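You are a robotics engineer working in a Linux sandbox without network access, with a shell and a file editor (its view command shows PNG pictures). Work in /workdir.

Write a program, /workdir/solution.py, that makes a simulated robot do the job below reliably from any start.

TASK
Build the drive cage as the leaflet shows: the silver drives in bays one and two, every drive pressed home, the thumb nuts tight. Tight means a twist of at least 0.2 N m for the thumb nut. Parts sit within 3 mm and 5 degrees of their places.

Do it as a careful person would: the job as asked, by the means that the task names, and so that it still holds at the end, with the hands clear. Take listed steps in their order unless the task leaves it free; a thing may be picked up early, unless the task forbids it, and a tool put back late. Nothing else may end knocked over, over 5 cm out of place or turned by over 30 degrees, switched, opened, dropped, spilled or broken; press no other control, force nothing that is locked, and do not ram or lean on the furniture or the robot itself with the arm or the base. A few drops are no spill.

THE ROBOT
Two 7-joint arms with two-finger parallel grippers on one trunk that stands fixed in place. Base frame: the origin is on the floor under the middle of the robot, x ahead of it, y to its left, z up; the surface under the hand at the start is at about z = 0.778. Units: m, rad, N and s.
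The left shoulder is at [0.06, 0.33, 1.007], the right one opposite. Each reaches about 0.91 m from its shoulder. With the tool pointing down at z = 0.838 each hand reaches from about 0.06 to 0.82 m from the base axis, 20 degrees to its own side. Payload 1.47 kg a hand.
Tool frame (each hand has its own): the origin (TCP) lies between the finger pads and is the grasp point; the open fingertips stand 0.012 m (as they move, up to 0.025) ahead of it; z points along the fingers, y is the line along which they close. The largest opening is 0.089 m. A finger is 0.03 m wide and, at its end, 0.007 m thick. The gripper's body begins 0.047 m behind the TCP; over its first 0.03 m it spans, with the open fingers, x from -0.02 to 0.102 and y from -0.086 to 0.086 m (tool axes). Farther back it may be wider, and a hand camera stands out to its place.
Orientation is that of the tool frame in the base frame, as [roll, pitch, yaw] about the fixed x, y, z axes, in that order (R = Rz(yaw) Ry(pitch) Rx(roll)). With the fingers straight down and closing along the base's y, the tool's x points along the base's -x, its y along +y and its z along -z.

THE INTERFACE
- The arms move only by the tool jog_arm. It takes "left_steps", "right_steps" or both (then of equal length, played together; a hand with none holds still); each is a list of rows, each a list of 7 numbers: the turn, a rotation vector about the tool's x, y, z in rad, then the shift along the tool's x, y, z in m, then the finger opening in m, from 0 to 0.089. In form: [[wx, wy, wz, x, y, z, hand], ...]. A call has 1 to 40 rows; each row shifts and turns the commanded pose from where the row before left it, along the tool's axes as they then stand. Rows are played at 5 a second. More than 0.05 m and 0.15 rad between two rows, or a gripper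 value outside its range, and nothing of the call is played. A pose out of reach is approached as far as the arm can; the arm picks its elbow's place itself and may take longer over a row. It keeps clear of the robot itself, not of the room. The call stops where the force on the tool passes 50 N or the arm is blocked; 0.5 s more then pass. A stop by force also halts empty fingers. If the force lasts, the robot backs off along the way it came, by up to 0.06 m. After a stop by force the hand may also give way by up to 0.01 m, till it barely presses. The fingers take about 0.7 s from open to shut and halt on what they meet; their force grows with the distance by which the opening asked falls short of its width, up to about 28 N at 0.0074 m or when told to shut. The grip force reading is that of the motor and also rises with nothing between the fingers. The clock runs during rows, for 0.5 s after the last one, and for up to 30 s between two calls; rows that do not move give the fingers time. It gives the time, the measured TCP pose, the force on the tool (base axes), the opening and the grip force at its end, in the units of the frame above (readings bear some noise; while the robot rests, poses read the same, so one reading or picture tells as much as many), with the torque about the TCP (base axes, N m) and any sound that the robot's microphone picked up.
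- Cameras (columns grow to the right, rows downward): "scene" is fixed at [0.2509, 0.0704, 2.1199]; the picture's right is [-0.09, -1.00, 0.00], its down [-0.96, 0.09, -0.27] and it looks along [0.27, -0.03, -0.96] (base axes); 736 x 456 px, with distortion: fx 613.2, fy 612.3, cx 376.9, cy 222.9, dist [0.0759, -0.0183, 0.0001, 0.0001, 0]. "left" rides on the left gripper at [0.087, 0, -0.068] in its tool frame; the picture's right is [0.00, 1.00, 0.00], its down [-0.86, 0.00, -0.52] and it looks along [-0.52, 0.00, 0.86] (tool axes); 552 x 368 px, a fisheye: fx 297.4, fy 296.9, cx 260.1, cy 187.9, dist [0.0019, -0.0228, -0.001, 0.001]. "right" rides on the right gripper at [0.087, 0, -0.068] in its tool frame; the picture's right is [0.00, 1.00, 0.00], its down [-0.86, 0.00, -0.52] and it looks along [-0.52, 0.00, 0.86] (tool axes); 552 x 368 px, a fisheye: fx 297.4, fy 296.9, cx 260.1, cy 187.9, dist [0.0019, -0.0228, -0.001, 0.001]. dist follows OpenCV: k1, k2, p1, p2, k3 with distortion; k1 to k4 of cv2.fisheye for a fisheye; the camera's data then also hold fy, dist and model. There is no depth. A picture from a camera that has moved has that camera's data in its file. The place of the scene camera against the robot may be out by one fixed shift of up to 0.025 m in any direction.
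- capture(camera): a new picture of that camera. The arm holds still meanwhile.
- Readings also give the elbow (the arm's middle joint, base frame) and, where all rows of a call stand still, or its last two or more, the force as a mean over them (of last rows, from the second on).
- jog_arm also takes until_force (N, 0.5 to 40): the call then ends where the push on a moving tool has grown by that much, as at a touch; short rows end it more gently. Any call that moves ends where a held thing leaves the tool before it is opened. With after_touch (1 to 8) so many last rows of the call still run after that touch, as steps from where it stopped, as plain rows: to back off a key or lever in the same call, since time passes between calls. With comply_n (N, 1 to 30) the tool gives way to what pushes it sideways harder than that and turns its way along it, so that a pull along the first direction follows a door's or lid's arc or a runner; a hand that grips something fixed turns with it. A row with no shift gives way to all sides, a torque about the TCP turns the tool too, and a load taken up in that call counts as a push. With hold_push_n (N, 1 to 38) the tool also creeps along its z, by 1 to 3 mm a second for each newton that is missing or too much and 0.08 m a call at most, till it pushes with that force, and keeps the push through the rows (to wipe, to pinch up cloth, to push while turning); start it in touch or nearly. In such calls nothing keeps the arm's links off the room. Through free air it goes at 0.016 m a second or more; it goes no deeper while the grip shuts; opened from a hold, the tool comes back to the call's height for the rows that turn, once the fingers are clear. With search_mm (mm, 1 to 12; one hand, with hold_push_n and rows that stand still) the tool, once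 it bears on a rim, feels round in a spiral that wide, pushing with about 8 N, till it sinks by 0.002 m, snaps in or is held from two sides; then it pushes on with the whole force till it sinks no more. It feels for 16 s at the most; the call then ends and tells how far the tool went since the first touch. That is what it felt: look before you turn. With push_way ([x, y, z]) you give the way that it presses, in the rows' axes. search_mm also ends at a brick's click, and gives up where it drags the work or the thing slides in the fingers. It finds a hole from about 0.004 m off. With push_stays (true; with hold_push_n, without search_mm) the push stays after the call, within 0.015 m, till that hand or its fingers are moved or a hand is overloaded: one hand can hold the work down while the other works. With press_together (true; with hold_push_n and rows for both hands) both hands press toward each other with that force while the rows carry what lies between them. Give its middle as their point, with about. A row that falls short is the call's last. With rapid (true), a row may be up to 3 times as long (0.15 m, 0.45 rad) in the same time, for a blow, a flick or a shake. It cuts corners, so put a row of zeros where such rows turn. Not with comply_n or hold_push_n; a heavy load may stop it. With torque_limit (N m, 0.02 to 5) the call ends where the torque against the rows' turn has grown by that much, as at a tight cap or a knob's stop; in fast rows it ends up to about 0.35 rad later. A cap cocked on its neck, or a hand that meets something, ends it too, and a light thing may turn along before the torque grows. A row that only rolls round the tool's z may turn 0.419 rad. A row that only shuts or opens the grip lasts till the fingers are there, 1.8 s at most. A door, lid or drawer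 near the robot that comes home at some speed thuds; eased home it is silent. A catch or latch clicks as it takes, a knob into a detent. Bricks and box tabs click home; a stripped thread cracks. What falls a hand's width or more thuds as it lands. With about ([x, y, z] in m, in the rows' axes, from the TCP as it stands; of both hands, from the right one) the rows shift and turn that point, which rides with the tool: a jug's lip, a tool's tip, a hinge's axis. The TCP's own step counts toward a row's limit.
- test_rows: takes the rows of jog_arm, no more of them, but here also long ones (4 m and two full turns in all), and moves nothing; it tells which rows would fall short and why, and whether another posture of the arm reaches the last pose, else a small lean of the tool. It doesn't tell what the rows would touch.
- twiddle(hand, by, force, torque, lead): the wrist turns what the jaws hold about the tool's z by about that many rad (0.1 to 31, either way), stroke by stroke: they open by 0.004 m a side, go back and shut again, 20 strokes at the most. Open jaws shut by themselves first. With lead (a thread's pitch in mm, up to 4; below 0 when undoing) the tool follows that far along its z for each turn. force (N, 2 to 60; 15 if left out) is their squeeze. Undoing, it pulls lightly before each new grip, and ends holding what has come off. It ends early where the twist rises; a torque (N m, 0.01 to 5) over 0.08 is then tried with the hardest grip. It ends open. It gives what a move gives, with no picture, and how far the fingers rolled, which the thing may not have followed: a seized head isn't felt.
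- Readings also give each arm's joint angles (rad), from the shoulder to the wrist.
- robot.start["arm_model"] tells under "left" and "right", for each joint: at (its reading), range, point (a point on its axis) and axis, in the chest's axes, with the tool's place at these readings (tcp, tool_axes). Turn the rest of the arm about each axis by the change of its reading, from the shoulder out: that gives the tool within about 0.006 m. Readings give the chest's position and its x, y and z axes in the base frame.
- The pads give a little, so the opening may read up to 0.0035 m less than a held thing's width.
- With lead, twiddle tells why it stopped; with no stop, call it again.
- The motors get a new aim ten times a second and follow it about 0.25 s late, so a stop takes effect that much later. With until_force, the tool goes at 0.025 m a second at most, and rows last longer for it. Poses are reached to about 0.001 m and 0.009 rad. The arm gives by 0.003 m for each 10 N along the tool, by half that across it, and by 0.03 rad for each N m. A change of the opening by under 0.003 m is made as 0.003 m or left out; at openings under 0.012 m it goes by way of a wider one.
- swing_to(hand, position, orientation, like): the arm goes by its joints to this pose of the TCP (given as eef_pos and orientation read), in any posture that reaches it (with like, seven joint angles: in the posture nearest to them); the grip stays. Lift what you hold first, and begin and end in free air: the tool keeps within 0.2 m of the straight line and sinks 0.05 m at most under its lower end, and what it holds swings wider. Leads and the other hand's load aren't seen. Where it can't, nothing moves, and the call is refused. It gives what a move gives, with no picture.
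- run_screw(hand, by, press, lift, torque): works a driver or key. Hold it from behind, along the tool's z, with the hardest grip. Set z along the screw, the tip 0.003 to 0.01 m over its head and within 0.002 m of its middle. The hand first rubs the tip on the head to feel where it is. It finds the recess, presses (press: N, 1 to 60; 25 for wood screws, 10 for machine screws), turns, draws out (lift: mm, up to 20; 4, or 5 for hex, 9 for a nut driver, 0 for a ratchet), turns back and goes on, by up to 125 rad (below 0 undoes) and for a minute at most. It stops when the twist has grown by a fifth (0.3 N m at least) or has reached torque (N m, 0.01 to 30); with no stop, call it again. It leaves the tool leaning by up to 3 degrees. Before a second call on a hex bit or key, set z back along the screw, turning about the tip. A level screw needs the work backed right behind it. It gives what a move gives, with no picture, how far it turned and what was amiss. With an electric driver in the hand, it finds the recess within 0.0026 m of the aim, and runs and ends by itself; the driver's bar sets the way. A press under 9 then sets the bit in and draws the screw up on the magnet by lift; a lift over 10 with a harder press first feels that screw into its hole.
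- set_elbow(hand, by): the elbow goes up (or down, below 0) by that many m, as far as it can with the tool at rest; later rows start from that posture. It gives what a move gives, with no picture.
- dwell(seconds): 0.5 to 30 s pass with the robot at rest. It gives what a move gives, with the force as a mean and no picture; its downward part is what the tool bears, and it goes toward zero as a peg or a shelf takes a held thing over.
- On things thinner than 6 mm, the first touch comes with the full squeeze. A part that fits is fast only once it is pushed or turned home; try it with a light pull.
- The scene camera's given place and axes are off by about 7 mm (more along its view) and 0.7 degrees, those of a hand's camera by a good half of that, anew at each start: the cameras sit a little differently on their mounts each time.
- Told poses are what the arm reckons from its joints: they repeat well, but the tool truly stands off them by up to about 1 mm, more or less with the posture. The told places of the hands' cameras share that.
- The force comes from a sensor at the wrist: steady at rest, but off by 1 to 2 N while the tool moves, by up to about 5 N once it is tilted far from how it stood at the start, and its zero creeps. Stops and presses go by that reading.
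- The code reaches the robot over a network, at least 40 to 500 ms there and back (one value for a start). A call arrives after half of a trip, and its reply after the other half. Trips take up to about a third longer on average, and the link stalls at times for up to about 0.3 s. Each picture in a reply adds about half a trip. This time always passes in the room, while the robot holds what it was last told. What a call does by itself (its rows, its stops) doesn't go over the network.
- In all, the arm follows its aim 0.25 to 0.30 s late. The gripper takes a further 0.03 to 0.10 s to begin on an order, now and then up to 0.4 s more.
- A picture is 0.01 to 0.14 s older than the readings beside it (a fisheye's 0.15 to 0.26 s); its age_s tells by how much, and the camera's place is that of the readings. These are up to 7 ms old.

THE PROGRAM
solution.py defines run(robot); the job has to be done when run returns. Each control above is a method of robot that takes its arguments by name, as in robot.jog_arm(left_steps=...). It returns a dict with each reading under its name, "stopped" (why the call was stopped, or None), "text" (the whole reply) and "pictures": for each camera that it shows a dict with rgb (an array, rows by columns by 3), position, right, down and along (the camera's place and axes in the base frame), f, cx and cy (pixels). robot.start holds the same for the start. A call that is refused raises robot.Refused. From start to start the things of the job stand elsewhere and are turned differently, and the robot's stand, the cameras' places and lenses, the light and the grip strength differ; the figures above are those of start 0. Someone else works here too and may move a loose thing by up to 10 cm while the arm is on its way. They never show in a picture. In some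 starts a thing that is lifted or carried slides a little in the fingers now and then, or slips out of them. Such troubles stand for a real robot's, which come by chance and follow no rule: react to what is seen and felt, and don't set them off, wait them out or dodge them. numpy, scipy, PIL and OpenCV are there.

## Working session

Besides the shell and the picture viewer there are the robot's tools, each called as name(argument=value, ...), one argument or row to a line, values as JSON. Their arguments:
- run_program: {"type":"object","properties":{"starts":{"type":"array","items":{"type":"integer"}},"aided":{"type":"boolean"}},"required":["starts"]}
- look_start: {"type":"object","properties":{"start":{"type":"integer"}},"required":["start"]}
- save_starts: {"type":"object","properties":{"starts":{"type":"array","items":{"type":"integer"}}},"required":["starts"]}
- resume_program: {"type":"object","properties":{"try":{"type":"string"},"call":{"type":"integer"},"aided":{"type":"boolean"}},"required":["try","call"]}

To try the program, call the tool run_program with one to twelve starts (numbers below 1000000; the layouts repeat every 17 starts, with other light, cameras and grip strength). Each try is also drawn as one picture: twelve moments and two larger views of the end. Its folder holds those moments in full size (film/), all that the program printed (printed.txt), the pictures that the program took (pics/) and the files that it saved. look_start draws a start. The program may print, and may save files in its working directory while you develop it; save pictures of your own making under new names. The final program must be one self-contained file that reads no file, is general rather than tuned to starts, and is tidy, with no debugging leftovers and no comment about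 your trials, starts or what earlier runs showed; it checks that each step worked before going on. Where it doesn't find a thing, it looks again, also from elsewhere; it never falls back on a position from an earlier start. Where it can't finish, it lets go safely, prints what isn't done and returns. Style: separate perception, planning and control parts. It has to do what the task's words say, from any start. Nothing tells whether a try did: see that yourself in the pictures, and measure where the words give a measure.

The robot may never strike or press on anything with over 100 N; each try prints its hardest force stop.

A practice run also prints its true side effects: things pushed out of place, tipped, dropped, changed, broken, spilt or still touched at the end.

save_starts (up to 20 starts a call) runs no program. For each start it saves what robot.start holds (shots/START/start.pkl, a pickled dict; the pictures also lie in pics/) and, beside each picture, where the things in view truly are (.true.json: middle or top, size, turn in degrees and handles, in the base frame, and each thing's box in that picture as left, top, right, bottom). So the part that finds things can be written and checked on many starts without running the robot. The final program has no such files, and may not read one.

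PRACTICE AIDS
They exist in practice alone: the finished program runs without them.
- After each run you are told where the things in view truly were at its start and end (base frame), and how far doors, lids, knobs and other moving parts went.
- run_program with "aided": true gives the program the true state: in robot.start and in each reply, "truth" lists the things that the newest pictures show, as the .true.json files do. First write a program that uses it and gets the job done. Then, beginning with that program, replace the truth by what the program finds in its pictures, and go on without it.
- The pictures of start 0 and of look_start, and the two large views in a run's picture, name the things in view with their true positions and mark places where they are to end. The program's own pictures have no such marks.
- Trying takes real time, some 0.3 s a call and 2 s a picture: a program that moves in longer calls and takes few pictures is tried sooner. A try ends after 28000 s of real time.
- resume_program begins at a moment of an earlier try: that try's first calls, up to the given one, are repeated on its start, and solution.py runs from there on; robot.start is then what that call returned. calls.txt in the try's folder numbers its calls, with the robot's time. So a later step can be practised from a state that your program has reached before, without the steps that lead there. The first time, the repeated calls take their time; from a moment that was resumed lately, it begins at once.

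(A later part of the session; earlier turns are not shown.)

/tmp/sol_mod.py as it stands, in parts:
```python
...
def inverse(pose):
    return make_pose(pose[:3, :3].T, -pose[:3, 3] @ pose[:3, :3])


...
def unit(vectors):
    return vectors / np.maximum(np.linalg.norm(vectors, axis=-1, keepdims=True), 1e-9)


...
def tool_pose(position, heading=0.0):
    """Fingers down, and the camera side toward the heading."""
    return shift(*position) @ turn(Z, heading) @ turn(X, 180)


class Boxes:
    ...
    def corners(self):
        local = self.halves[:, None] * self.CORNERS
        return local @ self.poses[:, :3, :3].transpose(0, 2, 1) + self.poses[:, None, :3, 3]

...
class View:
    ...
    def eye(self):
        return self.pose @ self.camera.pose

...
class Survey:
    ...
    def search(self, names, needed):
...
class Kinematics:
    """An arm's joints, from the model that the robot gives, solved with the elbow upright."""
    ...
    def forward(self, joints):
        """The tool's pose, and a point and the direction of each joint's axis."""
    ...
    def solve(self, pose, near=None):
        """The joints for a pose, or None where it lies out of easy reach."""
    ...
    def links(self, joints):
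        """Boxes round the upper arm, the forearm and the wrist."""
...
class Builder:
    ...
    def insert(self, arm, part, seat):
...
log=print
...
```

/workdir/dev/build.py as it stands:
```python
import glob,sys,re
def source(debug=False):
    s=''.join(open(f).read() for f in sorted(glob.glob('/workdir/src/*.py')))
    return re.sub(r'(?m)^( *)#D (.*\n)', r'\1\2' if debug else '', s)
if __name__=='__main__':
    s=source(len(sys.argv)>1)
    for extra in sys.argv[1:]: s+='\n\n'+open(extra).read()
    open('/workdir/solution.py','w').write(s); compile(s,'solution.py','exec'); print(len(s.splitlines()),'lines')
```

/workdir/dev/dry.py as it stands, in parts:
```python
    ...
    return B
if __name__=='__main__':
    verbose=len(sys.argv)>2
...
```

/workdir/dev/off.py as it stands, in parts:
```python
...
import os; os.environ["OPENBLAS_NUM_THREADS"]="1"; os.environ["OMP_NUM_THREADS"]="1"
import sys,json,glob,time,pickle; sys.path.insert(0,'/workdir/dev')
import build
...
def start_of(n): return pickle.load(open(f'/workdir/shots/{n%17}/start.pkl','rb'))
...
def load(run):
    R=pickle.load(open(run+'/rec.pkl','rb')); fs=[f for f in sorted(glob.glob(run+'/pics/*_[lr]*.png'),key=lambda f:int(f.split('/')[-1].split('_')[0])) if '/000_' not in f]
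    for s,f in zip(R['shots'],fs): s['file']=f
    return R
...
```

```bash
cd /workdir; cat > dev/ikfit.py <<'EOF'
import sys; sys.path.insert(0,'/workdir/dev')
from off import *
import pickle
D=pickle.load(open('runs/036_start0/ik.pkl','rb')); K=Kinematics(start_of(0),'left')
np.set_printoptions(precision=2,suppress=True,linewidth=200)
def lean(j):
    p=K.forward(j)[1]; return (p[3]-p[1])@unit(np.cross(Z,p[5]-p[1]))
def sim(j,p0,poses,W=np.ones(7),null=None):
    off=inverse(p0)@K.forward(j)[0]; j=j.copy()
    for pose in poses:
        pose=pose@off
        for it in range(3):
            tool,points,axes=K.forward(j)
            e=np.r_[pose[:3,3]-tool[:3,3],300*cv2.Rodrigues(pose[:3,:3]@tool[:3,:3].T)[0][:,0]]
            J=np.c_[np.cross(axes,tool[:3,3]-points),300*axes].T
            Jp=(W[:,None]*J.T)@np.linalg.inv(J@(W[:,None]*J.T)+1e-3*np.eye(6))
            j=j+Jp@e
            if null is not None and it==0: j=j+(np.eye(7)-Jp@J)@null(j)
    return j
if __name__=='__main__':
  for d in D[:75]:
    if d[0]=='jog':
        s=sim(d[1],d[2],d[3]); print('jog',len(d[3]),'%.1f'%d[6],d[4],'lean %4.0f -> %4.0f  sim %4.0f'%(lean(d[1]),lean(d[4]),lean(s)),d[5] or '')
    else: print(d[0],'%.1f'%d[6],d[4],'lean %4.0f -> %4.0f'%(lean(d[1]),lean(d[4])),d[3][:70].replace('\n',' ') if d[0]=='elbow' else '')
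EOF
python3 dev/ikfit.py
```

```text
jog 6 2.0 [-0.54 -0.65  0.02  2.35  0.05  1.44 -0.26] lean    3 ->   -6  sim   -7 
jog 5 1.8 [-0.64 -0.55  0.09  2.33  0.14  1.35  0.17] lean   -6 ->  -18  sim  -19 
jog 5 1.8 [-0.73 -0.43  0.16  2.31  0.24  1.25  0.69] lean  -18 ->  -24  sim  -25 
jog 5 1.8 [-0.79 -0.33  0.22  2.28  0.31  1.17  1.13] lean  -24 ->  -23  sim  -24 
jog 5 1.7 [-0.81 -0.28  0.24  2.26  0.34  1.14  1.32] lean  -23 ->  -21  sim  -22 
elbow 0.9 [-0.81 -0.28  0.24  2.26  0.34  1.14  1.32] lean  -21 ->  -21 t: 19.1 left_eef_pos: [0.4292, 0.4965, 0.9964] left_orientation: [3.07
elbow 1.0 [-0.81 -0.28  0.24  2.26  0.34  1.14  1.32] lean  -21 ->  -21 t: 20.1 left_eef_pos: [0.4292, 0.4965, 0.9964] left_orientation: [3.07
elbow 0.8 [-0.81 -0.28  0.24  2.26  0.34  1.14  1.32] lean  -21 ->  -21 t: 20.9 left_eef_pos: [0.4292, 0.4965, 0.9964] left_orientation: [3.07
jog 13 3.5 [-0.73 -0.27  0.25  2.22  0.35  1.19  0.73] lean  -21 ->  -21  sim  -18 
jog 13 3.4 [-0.47 -0.15  0.23  2.05  0.34  1.3  -0.53] lean  -21 ->  -10  sim  -11 
jog 12 3.2 [-0.32  0.03  0.28  1.81  0.29  1.42 -1.63] lean  -10 ->    2  sim    2 
jog 12 3.1 [-0.27  0.13  0.34  1.67  0.25  1.48 -2.11] lean    2 ->    9  sim   10 
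swing 1.3 [ 0.04  0.12 -0.01  1.67  0.29  1.49 -2.14] lean    9 ->   -0 
jog 6 2.0 [ 0.04  0.08 -0.02  1.72  0.24  1.52 -1.93] lean   -0 ->   -0  sim   -1 
jog 6 2.0 [ 0.02 -0.02 -0.06  1.83  0.14  1.58 -1.44] lean   -0 ->    0  sim    0 
jog 6 2.0 [-0.04 -0.11 -0.08  1.96  0.01  1.64 -0.88] lean    0 ->    2  sim    2 
jog 5 1.8 [-0.09 -0.15 -0.09  2.02 -0.07  1.68 -0.53] lean    2 ->    4  sim    4 
jog 5 1.8 [-0.11 -0.16 -0.09  2.05 -0.11  1.7  -0.38] lean    4 ->    4  sim    4 
jog 10 2.8 [ 0.13 -0.55  0.19  2.3  -0.18  1.54 -0.33] lean    4 ->  -39  sim  -39 
jog 9 2.6 [ 0.34 -0.76  0.35  2.41 -0.16  1.32 -0.35] lean  -39 -> -110  sim -111 
elbow 1.0 [ 0.45 -0.73  0.28  2.41 -0.22  1.33 -0.29] lean -110 ->  -87 t: 51.4 left_eef_pos: [0.3208, 0.1734, 1.0753] left_orientation: [-2.7
elbow 1.0 [ 0.62 -0.71  0.17  2.4  -0.31  1.36 -0.2 ] lean  -87 ->  -50 t: 52.4 left_eef_pos: [0.3209, 0.1735, 1.0753] left_orientation: [-2.7
elbow 0.9 [ 0.62 -0.71  0.17  2.4  -0.31  1.36 -0.2 ] lean  -50 ->  -51 t: 53.3 left_eef_pos: [0.3209, 0.1735, 1.0752] left_orientation: [-2.7
jog 6 2.0 [ 0.52 -0.55  0.02  2.33 -0.43  1.3  -0.39] lean  -51 ->   -4  sim   -3 
jog 6 2.0 [ 0.38 -0.13 -0.17  2.02 -0.58  1.22 -0.67] lean   -4 ->    6  sim    7 
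jog 5 1.8 [ 0.32  0.07 -0.22  1.84 -0.59  1.2  -0.79] lean    6 ->   -4  sim   -4 
swing 1.1 [ 0.32  0.07 -0.22  1.83 -0.59  1.2  -0.79] lean   -4 ->   -4 
jog 14 3.7 [ 0.4   0.03 -0.15  1.81 -0.45  1.39 -0.04] lean   -4 ->   -1  sim   -1 
jog 13 3.4 [ 0.52  0.1  -0.05  1.65 -0.18  1.68  1.2 ] lean   -1 ->   -1  sim   -1 
jog 13 3.4 [ 0.59  0.18 -0.03  1.52 -0.03  1.82  1.84] lean   -1 ->   -1  sim   -1 
jog 6 2.0 [ 0.58  0.15 -0.02  1.57 -0.02  1.79  1.74] lean   -1 ->   -1  sim   -1 
jog 6 2.0 [ 0.54  0.04 -0.03  1.7   0.02  1.73  1.45] lean   -1 ->   -0  sim   -0 
jog 6 2.0 [ 0.52 -0.11 -0.05  1.88  0.06  1.63  1.01] lean   -0 ->    2  sim    2 
jog 6 2.0 [ 0.53 -0.3  -0.12  2.08  0.08  1.54  0.51] lean    2 ->   11  sim   12 
jog 6 2.0 [ 0.61 -0.52 -0.25  2.28  0.05  1.45 -0.  ] lean   11 ->   48  sim   42 
jog 6 2.1 [ 0.67 -0.78 -0.34  2.45 -0.04  1.39 -0.46] lean   48 ->  108  sim  110 
jog 6 2.0 [ 0.73 -1.04 -0.42  2.58 -0.16  1.39 -0.82] lean  108 ->  190  sim  188 
jog 6 2.0 [ 0.76 -1.26 -0.45  2.66 -0.28  1.44 -1.11] lean  190 ->  253  sim  254 
jog 6 2.0 [ 0.79 -1.42 -0.46  2.71 -0.35  1.49 -1.29] lean  253 ->  283  sim  282 
jog 5 1.8 [ 0.79 -1.47 -0.46  2.71 -0.37  1.51 -1.35] lean  283 ->  287  sim  287 
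elbow 1.4 [ 0.12 -1.25 -0.17  2.73  0.1   1.42 -1.92] lean  287 ->  147 t: 92.0 left_eef_pos: [0.2633, 0.298, 1.0376] left_orientation: [-2.83
elbow 1.0 [-0.04 -1.23 -0.09  2.73  0.21  1.44 -2.05] lean  147 ->   78 t: 93.0 left_eef_pos: [0.2634, 0.2981, 1.0377] left_orientation: [-2.8
elbow 0.9 [-0.04 -1.23 -0.09  2.73  0.21  1.44 -2.05] lean   78 ->   78 t: 93.9 left_eef_pos: [0.2634, 0.2981, 1.0377] left_orientation: [-2.8
jog 14 3.6 [-0.21 -0.9   0.21  2.52  0.34  1.42 -1.5 ] lean   78 ->  -92  sim  -89 
jog 14 3.6 [-0.59 -0.5   0.78  2.05  0.25  1.48 -0.33] lean  -92 -> -112  sim -117 
jog 13 3.4 [-0.9  -0.34  1.18  1.8   0.1   1.52  0.29] lean -112 ->  -83  sim  -79 
swing 2.4 [ 0.47 -0.1   0.02  1.8  -0.2   1.54  0.55] lean  -83 ->   -0 
jog 6 2.0 [ 0.38 -0.21 -0.06  1.91 -0.12  1.64  0.7 ] lean   -0 ->    4  sim    4 
jog 6 2.0 [ 0.16 -0.36 -0.26  2.06 -0.02  1.79  0.87] lean    4 ->   32  sim   34 
jog 6 2.0 [ 0.04 -0.39 -0.43  2.08 -0.01  1.85  0.92] lean   32 ->   55  sim   52 
jog 11 3.0 [ 0.1  -0.43 -0.13  2.13 -0.03  1.85  1.35] lean   55 ->   21  sim   22 
jog 11 3.0 [ 0.22 -0.31  0.38  1.98 -0.08  1.83  2.1 ] lean   21 ->  -37  sim  -36 
jog 11 3.0 [ 0.28 -0.15  0.61  1.82 -0.21  1.8   2.49] lean  -37 ->  -25  sim  -24 
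elbow 0.9 [ 0.28 -0.15  0.61  1.82 -0.21  1.8   2.49] lean  -25 ->  -25 t: 122.8 left_eef_pos: [0.3169, 0.0883, 1.0897] left_orientation: [3.1
elbow 0.9 [ 0.28 -0.15  0.61  1.82 -0.21  1.8   2.49] lean  -25 ->  -25 t: 123.7 left_eef_pos: [0.3169, 0.0883, 1.0897] left_orientation: [3.1
elbow 0.9 [ 0.28 -0.15  0.61  1.82 -0.21  1.8   2.49] lean  -25 ->  -25 t: 124.6 left_eef_pos: [0.3169, 0.0883, 1.0897] left_orientation: [3.1
jog 6 2.0 [ 0.31 -0.22  0.61  1.92 -0.24  1.66  2.36] lean  -25 ->  -37  sim  -37 
jog 6 2.1 [ 0.41 -0.33  0.53  2.09 -0.29  1.39  2.09] lean  -37 ->  -52  sim  -56 
jog 5 1.8 [ 0.44 -0.37  0.49  2.16 -0.29  1.26  1.94] lean  -52 ->  -56  sim  -56 
swing 1.4 [ 0.97 -0.32  0.04  2.15 -0.45  1.32  2.08] lean  -56 ->   -4 
jog 11 3.0 [ 0.86 -0.46 -0.08  2.19 -0.26  1.44  2.13] lean   -4 ->   13  sim   16 
jog 11 3.0 [ 0.61 -0.86 -0.39  2.4  -0.11  1.45  2.21] lean   13 ->  146  sim  146 
jog 10 2.8 [ 0.46 -1.07 -0.52  2.48 -0.13  1.38  2.24] lean  146 ->  224  sim  225 
swing 1.8 [-0.46 -0.85  0.    2.46  0.43  1.49  1.62] lean  224 ->   -1 
jog 6 2.0 [-0.41 -0.82 -0.01  2.45  0.42  1.46  1.49] lean   -1 ->    4  sim    3 
jog 6 2.0 [-0.28 -0.76 -0.04  2.43  0.39  1.37  1.13] lean    4 ->   15  sim   15 
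jog 6 2.0 [-0.1  -0.64 -0.1   2.38  0.35  1.26  0.6 ] lean   15 ->   27  sim   29 
jog 6 2.0 [ 0.1  -0.52 -0.2   2.31  0.31  1.17 -0.06] lean   27 ->   37  sim   37 
jog 6 2.0 [ 0.27 -0.38 -0.29  2.21  0.29  1.1  -0.75] lean   37 ->   36  sim   38 
jog 5 1.8 [ 0.38 -0.27 -0.37  2.12  0.31  1.08 -1.32] lean   36 ->   30  sim   30 
jog 5 1.8 [ 0.44 -0.17 -0.42  2.04  0.34  1.06 -1.8 ] lean   30 ->   20  sim   20 
jog 5 1.8 [ 0.46 -0.1  -0.44  1.98  0.37  1.06 -2.12] lean   20 ->   12  sim   12 
jog 5 1.8 [ 0.47 -0.07 -0.44  1.95  0.38  1.08 -2.24] lean   12 ->    8  sim    9 
elbow 0.9 [ 0.47 -0.07 -0.44  1.95  0.38  1.08 -2.24] lean    8 ->    8 t: 160.6 left_eef_pos: [0.563, 0.2491, 1.0546] left_orientation: [-2.7
elbow 0.9 [ 0.47 -0.07 -0.44  1.95  0.38  1.08 -2.24] lean    8 ->    8 t: 161.5 left_eef_pos: [0.563, 0.2491, 1.0546] left_orientation: [-2.7
```

```bash
cd /workdir; cat > /tmp/t.py <<'EOF'
import sys; sys.path.insert(0,'/workdir/dev')
from off import *
K=Kinematics(start_of(0),'right')
for n,j in [('56 after block',[0.4,-0.9,-0.3,2.5,-0.1,1.5,0.5]),('56 ok',[0.3,-0.9,-0.3,2.4,-0.2,1.6,0.1]),('56 ok',[0.4,-0.9,-0.3,2.4,-0.3,1.6,0.2]),('55 before',[0.2,-1.5,0.2,2.9,0.4,1.3,2.3]),('55',[0.5,-1.2,-0.2,2.6,-0.2,1.4,0.5])]:
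    j=np.array(j); p=K.forward(j)[1]; print(n,p[3],p[5],K.links(j).corners()[...,1].min(1))
h=tool_pose((300,-380,290)); j=K.solve(h); print(j,K.forward(j)[1][[3,5]],K.links(j).corners()[...,1].min(1))
import json
for n in range(17):
    T=json.load(open(glob.glob(f'shots/{n}/**/*scene*.true.json',recursive=True)[0])); T=T if isinstance(T,list) else T.get('things',T)
    print(n,[(t['name'][:10],t.get('centre',t.get('middle'))[:2]) for t in T if t['name'] in('grooved wall','cage cover','cage floor')])
EOF
python3 /tmp/t.py; grep -n "wall" runs/035_start56/calls.txt | head -3; python3 -c "
from PIL import Image; im=Image.open('/workdir/runs/035_start56/film.png'); print(im.size); im.thumbnail((1100,1100)); im.save('/tmp/a.png')"
```

```text
56 after block [-116.39 -421.65  450.46] [ 224.88 -363.04  508.62] [-510.2  -479.02 -421.87]
56 ok [-124.65 -403.57  450.46] [ 213.99 -388.05  541.93] [-487.63 -455.88 -437.21]
56 ok [-116.39 -421.65  450.46] [ 219.01 -372.4   541.93] [-510.2  -478.63 -420.26]
55 before [-224.74 -377.21  301.11] [  86.66 -282.21  432.59] [-446.37 -441.33 -339.21]
55 [-158.06 -461.26  383.18] [ 148.13 -348.98  513.28] [-549.82 -527.39 -407.11]
[-0.21 -0.81  0.    2.41 -0.    1.54 -0.21] [[-111.78 -294.33  469.33]
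 [ 225.58 -364.52  536.8 ]] [-404.46 -423.43 -432.12]
0 [('cage floor', [0.62, 0.027]), ('grooved wa', [0.704, -0.195]), ('grooved wa', [0.756, -0.195]), ('cage cover', [0.597, -0.173])]
1 [('cage floor', [0.381, -0.001]), ('grooved wa', [0.604, -0.195]), ('grooved wa', [0.656, -0.195]), ('cage cover', [0.405, -0.255])]
2 [('cage floor', [0.547, 0.038]), ('grooved wa', [0.604, -0.145]), ('grooved wa', [0.656, -0.145]), ('cage cover', [0.481, -0.18])]
3 [('cage floor', [0.612, -0.056]), ('grooved wa', [0.704, -0.245]), ('grooved wa', [0.756, -0.245]), ('cage cover', [0.627, -0.441])]
4 [('cage floor', [0.506, 0.078]), ('grooved wa', [0.604, -0.145]), ('grooved wa', [0.656, -0.145]), ('cage cover', [0.504, -0.192])]
5 [('cage floor', [0.446, 0.1]), ('grooved wa', [0.654, -0.095]), ('grooved wa', [0.706, -0.095]), ('cage cover', [0.472, -0.083])]
6 [('cage floor', [0.39, 0.059]), ('grooved wa', [0.604, -0.145]), ('grooved wa', [0.656, -0.145]), ('cage cover', [0.426, -0.133])]
7 [('cage floor', [0.469, 0.056]), ('grooved wa', [0.604, -0.195]), ('grooved wa', [0.656, -0.195]), ('cage cover', [0.353, -0.216])]
8 [('cage floor', [0.488, 0.025]), ('grooved wa', [0.604, -0.195]), ('grooved wa', [0.656, -0.195]), ('cage cover', [0.346, -0.16])]
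9 [('cage floor', [0.523, 0.045]), ('grooved wa', [0.604, -0.145]), ('grooved wa', [0.656, -0.145]), ('cage cover', [0.438, -0.196])]
10 [('cage floor', [0.518, 0.011]), ('grooved wa', [0.654, -0.195]), ('grooved wa', [0.706, -0.195]), ('cage cover', [0.531, -0.244])]
11 [('cage floor', [0.394, -0.065]), ('grooved wa', [0.604, -0.245]), ('grooved wa', [0.656, -0.245]), ('cage cover', [0.447, -0.269])]
12 [('cage floor', [0.481, -0.031]), ('grooved wa', [0.654, -0.245]), ('grooved wa', [0.706, -0.245]), ('cage cover', [0.473, -0.281])]
13 [('cage floor', [0.375, -0.051]), ('grooved wa', [0.604, -0.195]), ('grooved wa', [0.656, -0.195]), ('cage cover', [0.538, -0.474])]
14 [('cage floor', [0.543, 0.028]), ('grooved wa', [0.654, -0.195]), ('grooved wa', [0.706, -0.195]), ('cage cover', [0.419, -0.189])]
15 [('cage floor', [0.537, 0.009]), ('grooved wa', [0.654, -0.195]), ('grooved wa', [0.706, -0.195]), ('cage cover', [0.554, -0.186])]
16 [('cage floor', [0.507, 0.015]), ('grooved wa', [0.704, -0.195]), ('grooved wa', [0.756, -0.195]), ('cage cover', [0.573, -0.213])]
(1280, 1000)
```

View /tmp/a.png

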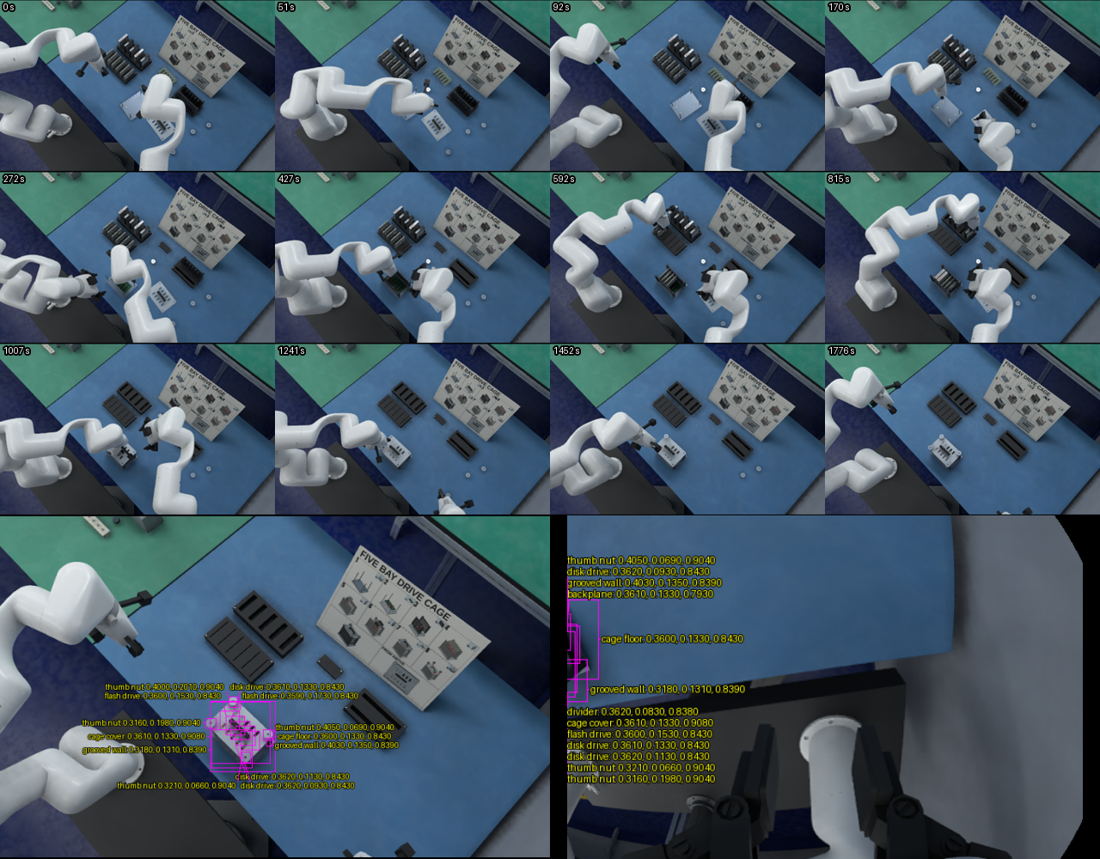

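```bash
cd /workdir; python3 - <<'EOF'
import re,glob,numpy as np
for f in sorted(glob.glob('runs/035_start*/log.txt'))+sorted(glob.glob('runs/032_start*/log.txt')):
    E=[float(m.group(1)) for l in open(f) for m in [re.search(r'move .* err ([\d.]+)',l)] if m]
    print(f,len(E),np.percentile(E,[10,50,90,99]).round(1))
EOF
grep -h -B1 -A6 "untwist" runs/035_start*/log.txt | grep -E "untwist|move" | cut -c1-150 | head -30; grep -E "elbow left|move left" runs/035_start56/log.txt | sed -n 60,100p | cut -c1-120
```

```text
runs/035_start52/log.txt 98 [  0.5   1.2   3.7 133. ]
runs/035_start53/log.txt 112 [  0.4   1.    4.9 318.9]
runs/035_start54/log.txt 121 [  0.5   1.4   5.3 359.7]
runs/035_start55/log.txt 53 [ 0.4  1.   4.  92.6]
runs/035_start56/log.txt 115 [4.000e-01 1.000e+00 5.000e+00 4.723e+02]
runs/035_start57/log.txt 119 [  0.5   1.3   4.1 359.5]
runs/032_start0/log.txt 125 [  0.5   0.9   2.6 414.4]
runs/032_start10/log.txt 118 [  0.4   0.9   2.1 160.6]
runs/032_start2/log.txt 136 [  0.5   1.1 343.7 472.8]
runs/032_start6/log.txt 93 [  0.6   1.3   2.8 211.3]
runs/032_start9/log.txt 105 [  0.4   0.8   2.1 373.9]
[478 999s]   move left (362.0,134.9,182.7) yaw -88.4 tilt 180.0 28 rows 6.6s err 0.2 [ 0.3 -0.4  0.2  2.4  0.1  1.1 -1.1
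[493 1021s]   move left (362.4,134.6,182.8) yaw -90.0 tilt 180.0 6 rows 1.3s err 1.1 [ 0.3 -0.4  0.2  2.4  0.1  1.1 -1.1
[500 1054s]   move left (300.0,460.0,290.0) yaw 0.0 tilt 180.0 19 rows 4.7s err 4.4 [-0.3 -0.7 -0.1  2.4 -0.1  1.5 -0.4]
[505 1066s]   move left (587.4,96.5,67.0) yaw -32.2 tilt 180.0 19 rows 3.5s err 1.1 [ 0.1  0.5  0.3  1.7 -0.2  0.9 -0. ]
[511 1080s]   elbow left 72 [ 0.1 -0.7  0.3  2.6  0.2  1.2 -0.2]
[512 1082s]   move left (319.0,199.5,178.6) yaw -29.0 tilt 179.8 27 rows 8.4s err 0.8 [ 0.3 -0.6  0.1  2.6  0.1  1.1 -0.
[531 1126s]   move left (315.7,199.0,172.4) yaw -30.0 tilt 180.0 5 rows 1.0s err 0.3 [ 0.3 -0.6  0.1  2.6  0.1  1.1 -0.1
[580 1232s]   move left (411.8,-230.1,67.0) yaw -59.3 tilt 180.0 None rows 0.0s err 456.0 [ 0.7 -0.7 -0.2  2.6 -0.1  1.2
[586 1250s]   move left (411.8,-230.1,67.0) yaw -59.3 tilt 180.0 None rows 0.0s err 456.0 [ 0.7 -0.7 -0.2  2.6 -0.1  1.2
[591 1268s]   move left (411.8,-230.1,67.0) yaw -59.3 tilt 180.0 None rows 0.0s err 456.0 [ 0.7 -0.7 -0.2  2.6 -0.1  1.2
[598 1289s]   move left (411.8,-230.1,67.0) yaw -59.3 tilt 180.0 28 rows 3.3s err 0.7 [ 0.9  0.8  0.2  1.3 -0.1  1.1  0.
[604 1305s]   move left (400.3,203.2,178.6) yaw -27.5 tilt 179.8 36 rows 6.2s err 0.5 [ 0.4 -0.3 -0.1  2.4 -0.   1.1 -0.
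[630 1350s]   move left (400.2,203.3,171.6) yaw -30.0 tilt 180.0 4 rows 0.8s err 0.6 [ 0.4 -0.3 -0.1  2.4 -0.   1.  -0.1
[671 1444s]   elbow left 46 [ 0.7 -0.5 -0.3  2.5 -0.1  1.1 -1.9]
[674 1452s]   elbow left 64 [ 0.1 -1.   0.1  2.7  0.5  1.2  0.4]
[676 1456s]   elbow left 194 [-0.2 -1.3  0.3  2.8  0.7  1.4  1.5]
[678 1461s]   elbow left 171 [ 0.  -1.4  0.2  2.8  0.6  1.4  2.1]
[679 1462s]   move left (249.3,184.9,254.9) yaw 119.7 tilt 151.3 65 rows 9.4s err 0.7 [ 0.2 -1.3  0.1  2.8  0.5  1.3  2.
[701 1502s]   elbow left 206 [ 0.4 -1.2 -0.3  2.6 -0.2  1.5  1.2]
[703 1506s]   elbow left 179 [ 0.3 -1.  -0.4  2.4 -0.3  1.6  0.3]
[705 1511s]   elbow left 63 [-0.2 -0.7 -0.2  2.4 -0.1  1.5 -0.3]
[706 1512s]   move left (300.0,460.0,290.0) yaw 0.0 tilt 180.0 45 rows 7.5s err 0.7 [-0.2 -0.7 -0.2  2.4 -0.1  1.5 -0.3]
[749 1615s]   elbow left 145 [-0.4 -1.   0.3  2.6  0.6  1.4  1.2]
[751 1620s]   elbow left 176 [-0.4 -1.   0.4  2.7  0.8  1.3  1.8]
[752 1621s]   move left (332.9,187.9,254.9) yaw 119.7 tilt 151.3 41 rows 7.1s err 1.2 [ 0.2 -0.9  0.   2.7  0.5  1.1  2.
[775 1661s]   elbow left 141 [ 0.3 -1.  -0.3  2.6 -0.1  1.3  1.1]
[777 1665s]   elbow left 183 [ 0.3 -0.9 -0.5  2.4 -0.3  1.5  0.4]
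[779 1670s]   elbow left 108 [-0.  -0.8 -0.3  2.4 -0.2  1.5 -0.2]
[780 1671s]   move left (300.0,460.0,290.0) yaw 0.0 tilt 180.0 44 rows 6.7s err 0.6 [-0.2 -0.7 -0.2  2.4 -0.1  1.5 -0.3]
```

```bash
cd /workdir; grep -h -E "move .* err ([3-9]|[1-9][0-9])\.[0-9] " runs/035_start5[234]/log.txt | grep -v None | cut -c1-140 | head -40; grep -h -E "line up" runs/035_start53/log.txt | cut -c1-120 | head -30
```

```text
[120 264s]   move right (300.0,-380.0,290.0) yaw 0.0 tilt 180.0 16 rows 3.7s err 4.1 [-0.2 -0.8 -0.   2.4 -0.   1.5 -0.2]
[127 286s]   move right (653.2,-194.7,152.0) yaw -90.0 tilt 180.0 28 rows 5.0s err 5.9 [-0.1  0.5  0.4  1.5 -0.2  1.2  1.9]
[158 360s]   move right (407.6,-102.7,227.6) yaw -74.9 tilt 151.2 53 rows 9.9s err 3.4 [-0.1 -0.3  0.4  2.3  0.7  1.2  1.3]
[207 450s]   move right (415.2,-130.5,245.1) yaw -74.9 tilt 151.2 7 rows 1.8s err 3.6 [-0.1 -0.3  0.3  2.2  0.6  1.3  1.3]
[215 468s]   move left (382.3,10.8,221.1) yaw -7.8 tilt 179.9 26 rows 6.4s err 3.0 [ 0.5 -0.1  0.2  2.   0.   1.2  0.6]
[257 544s]   move right (425.2,-168.4,267.6) yaw -74.9 tilt 151.2 6 rows 2.2s err 3.9 [-0.2 -0.3  0.3  2.2  0.6  1.4  1.3]
[288 604s]   move right (293.3,-150.6,267.6) yaw -119.9 tilt 151.2 25 rows 8.1s err 3.6 [ 0.1 -1.1  0.2  2.7  0.6  1.2  2.2]
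[319 670s]   move right (407.4,-101.7,227.6) yaw -74.9 tilt 151.2 13 rows 3.0s err 3.7 [ 0.3 -0.3  0.1  2.3  0.6  1.2  1.4]
[322 675s]   move left (614.7,198.4,149.0) yaw -0.1 tilt 180.0 16 rows 3.9s err 3.3 [ 0.2  0.4 -0.   1.7  0.   1.1  0.2]
[345 718s]   move right (415.5,-130.6,245.1) yaw -74.9 tilt 151.2 3 rows 1.2s err 3.9 [ 0.2 -0.3  0.   2.2  0.5  1.2  1.4]
[398 820s]   move right (426.0,-168.7,267.6) yaw -74.9 tilt 151.2 3 rows 1.5s err 4.0 [ 0.2 -0.3 -0.   2.2  0.5  1.3  1.3]
[452 925s]   move right (405.2,-254.4,71.0) yaw 23.1 tilt 180.0 24 rows 4.4s err 4.6 [ 0.3 -0.2 -0.1  2.6 -0.   0.7 -0.2]
[458 938s]   move right (381.3,-1.5,182.5) yaw 82.2 tilt 180.0 22 rows 5.9s err 3.8 [ 0.6 -0.   0.2  2.1  0.   1.1 -0.6]
[482 992s]   move right (476.1,-121.0,107.0) yaw 31.5 tilt 180.0 15 rows 2.9s err 4.8 [ 0.4  0.1  0.1  2.2  0.   0.9 -0.1]
[139 318s]   move right (300.0,-380.0,290.0) yaw 0.0 tilt 180.0 19 rows 6.7s err 3.2 [ 0.  -0.8 -0.1  2.4 -0.1  1.5 -0.1]
[147 343s]   move right (652.8,-144.5,152.0) yaw -90.0 tilt 180.0 28 rows 5.8s err 5.4 [ 0.1  0.6  0.2  1.4 -0.1  1.2  2. ]
[175 421s]   move right (387.7,34.9,227.5) yaw -60.1 tilt 151.2 51 rows 8.7s err 4.9 [ 0.1 -0.   0.5  2.   0.6  1.1  1.4]
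[226 517s]   move left (490.3,276.7,128.0) yaw -0.2 tilt 180.0 15 rows 3.9s err 4.4 [ 0.1 -0.  -0.   2.3  0.   0.9  0.1]
[249 563s]   move right (403.6,9.1,245.0) yaw -60.1 tilt 151.2 7 rows 2.3s err 4.8 [ 0.1 -0.   0.4  2.   0.6  1.2  1.4]
[276 616s]   move right (423.1,-24.8,267.5) yaw -60.1 tilt 151.2 6 rows 2.0s err 4.7 [ 0.1 -0.   0.4  1.9  0.5  1.3  1.4]
[279 622s]   move left (490.5,348.7,128.0) yaw -0.2 tilt 180.0 17 rows 3.6s err 3.7 [-0.  -0.1 -0.   2.3  0.   0.9 -0. ]
[337 740s]   move right (388.6,35.1,227.5) yaw -60.1 tilt 151.2 9 rows 1.6s err 4.8 [ 0.1 -0.   0.5  2.   0.6  1.1  1.4]
[391 846s]   move right (403.9,9.4,245.0) yaw -60.1 tilt 151.2 7 rows 1.7s err 5.4 [ 0.1 -0.   0.4  2.   0.6  1.2  1.4]
[449 950s]   move right (423.6,-24.2,267.5) yaw -60.1 tilt 151.2 6 rows 2.1s err 5.2 [ 0.1 -0.   0.4  1.9  0.5  1.3  1.3]
[477 1008s]   move right (458.3,62.2,259.0) yaw -30.1 tilt 151.2 21 rows 5.4s err 5.1 [0.3 0.5 0.5 1.3 0.3 1.6 1.2]
[709 1538s]   move right (299.1,63.7,182.8) yaw -29.8 tilt 152.0 34 rows 6.2s err 3.7 [0.4 0.1 0.4 2.  0.5 1.2 1.1]
[70 191s]   move right (300.0,-380.0,290.0) yaw 0.0 tilt 180.0 30 rows 4.4s err 5.3 [-0.2 -0.8 -0.   2.4 -0.   1.5 -0.2]
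[142 366s]   move right (300.0,-380.0,290.0) yaw 0.0 tilt 180.0 19 rows 5.5s err 5.0 [ 0.1 -0.8 -0.2  2.4 -0.1  1.5 -0.1]
[149 388s]   move right (753.0,-266.8,153.0) yaw -90.0 tilt 165.0 24 rows 4.5s err 6.4 [ 0.   1.  -0.   0.8  0.3  1.4  1.5]
[156 411s]   move right (381.3,5.4,242.3) yaw 91.2 tilt 165.0 56 rows 16.4s err 3.0 [ 0.4  0.1  0.5  1.7 -0.2  1.5 -0.6]
[183 468s]   move right (481.5,-95.1,226.7) yaw -60.1 tilt 150.7 44 rows 8.4s err 5.6 [0.1 0.1 0.2 1.9 0.5 1.3 1.2]
[211 525s]   move left (590.1,140.7,128.0) yaw -0.0 tilt 180.0 18 rows 3.7s err 4.1 [ 0.7  0.4 -0.4  1.7  0.2  1.   0.2]
[217 541s]   move left (420.8,30.7,221.3) yaw 1.5 tilt 180.0 24 rows 6.9s err 3.3 [ 0.9 -0.  -0.2  2.  -0.   1.2  0.7]
[234 573s]   move right (454.4,-106.9,226.7) yaw -75.1 tilt 150.7 6 rows 1.9s err 5.9 [ 0.1 -0.1  0.2  2.1  0.6  1.2  1.3]
[260 626s]   move right (496.3,-119.9,244.2) yaw -60.1 tilt 150.7 6 rows 1.8s err 5.5 [0.  0.1 0.2 1.8 0.5 1.4 1.2]
[287 685s]   move right (515.9,-153.9,266.7) yaw -60.1 tilt 150.7 4 rows 2.1s err 6.0 [0.  0.2 0.1 1.7 0.4 1.5 1.1]
[315 744s]   move left (590.2,284.7,128.0) yaw -0.0 tilt 180.0 21 rows 4.9s err 3.6 [ 0.3  0.3 -0.3  1.9  0.1  1.   0. ]
[322 764s]   move left (425.1,-48.6,222.1) yaw 1.7 tilt 179.9 41 rows 10.9s err 3.2 [ 0.7  0.2  0.2  1.7 -0.   1.2  0.8]
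[346 808s]   move left (300.0,460.0,290.0) yaw 0.0 tilt 180.0 30 rows 8.0s err 4.2 [-0.2 -0.7 -0.2  2.4 -0.1  1.5 -0.4]
[350 819s]   move left (714.7,148.6,149.0) yaw 0.2 tilt 180.0 19 rows 4.1s err 3.9 [ 0.2  0.8  0.1  0.9 -0.1  1.4  0.3]
[81 200s]   line up [ 0.3  0.6 15.9 -0.6  0.9 -0.1]
[84 203s]   line up [ 1.2 -0.1 -1.2 -0.4 -0.5  0. ]
[114 269s]   line up [-0.9 -3.3 18.  -0.2  0.  -0.1]
[117 272s]   line up [-0.1 -1.5  0.1 -0.2  0.1 -0.3]
[120 274s]   line up [-0.1 -1.6 -0.4 -0.3  0.2  0.2]
[123 276s]   line up [-0.  -1.7 -0.4 -0.3  0.2  0.1]
[156 367s]   line up [ 1.2 -0.6 24.   0.1  0.1  0.1]
[159 370s]   line up [ 0.1 -0.7  0.8  0.1 -0.   0.2]
[185 438s]   line up [ 1.9  0.3 17.4 -0.1 -0.1 -0.4]
[188 441s]   line up [ 0.6 -0.4  1.2 -0.2 -0.6 -0.3]
[209 484s]   line up [ 1.4  1.8 17.3 -0.2  0.   0.3]
[212 487s]   line up [ 1.2  0.5 -1.5 -0.2 -0.1  0. ]
[234 531s]   line up [ 0.8  2.  18.7  0.1  0.3  0.6]
[237 534s]   line up [ 0.7  1.2 -2.1  0.1  0.2  0.3]
[261 584s]   line up [-0.1  0.6 17.9 -0.3  0.3  0.1]
[264 588s]   line up [ 0.6 -0.3 -2.6 -0.3  0.   0.3]
[288 639s]   line up [-0.2  1.3 19.8 -0.  -0.4  0.2]
[291 642s]   line up [-1.2  0.5 -1.9  0.3  0.9  0.1]
[294 644s]   line up [ 0.1  0.5 -2.   0.4  0.3  0.2]
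[319 700s]   line up [ 1.4  0.8 17.8  0.1  0.3 -0. ]
[322 702s]   line up [ 0.6  0.3 -0.4  0.3 -0.4  0.1]
[349 763s]   line up [ 1.   0.5 15.8 -0.3  0.5  0.1]
[352 766s]   line up [ 1.  -0.7 -2.  -0.3  0.   0.1]
[376 817s]   line up [ 0.3  0.7 17.5 -0.2  0.4  0. ]
[379 820s]   line up [-0.1  1.  -0.8 -0.  -0.1  0.1]
[402 867s]   line up [ 0.9  1.2 17.   0.1 -0.   0.4]
[405 870s]   line up [-0.6  0.2  1.2  0.1 -0.2 -0. ]
[427 914s]   line up [ 0.3  2.4 17.3  0.2  0.5  0.1]
[430 917s]   line up [-0.4  1.5  0.4  0.5 -0.1  0. ]
[433 919s]   line up [-0.5  1.5  0.5  0.5 -0.1  0. ]
```

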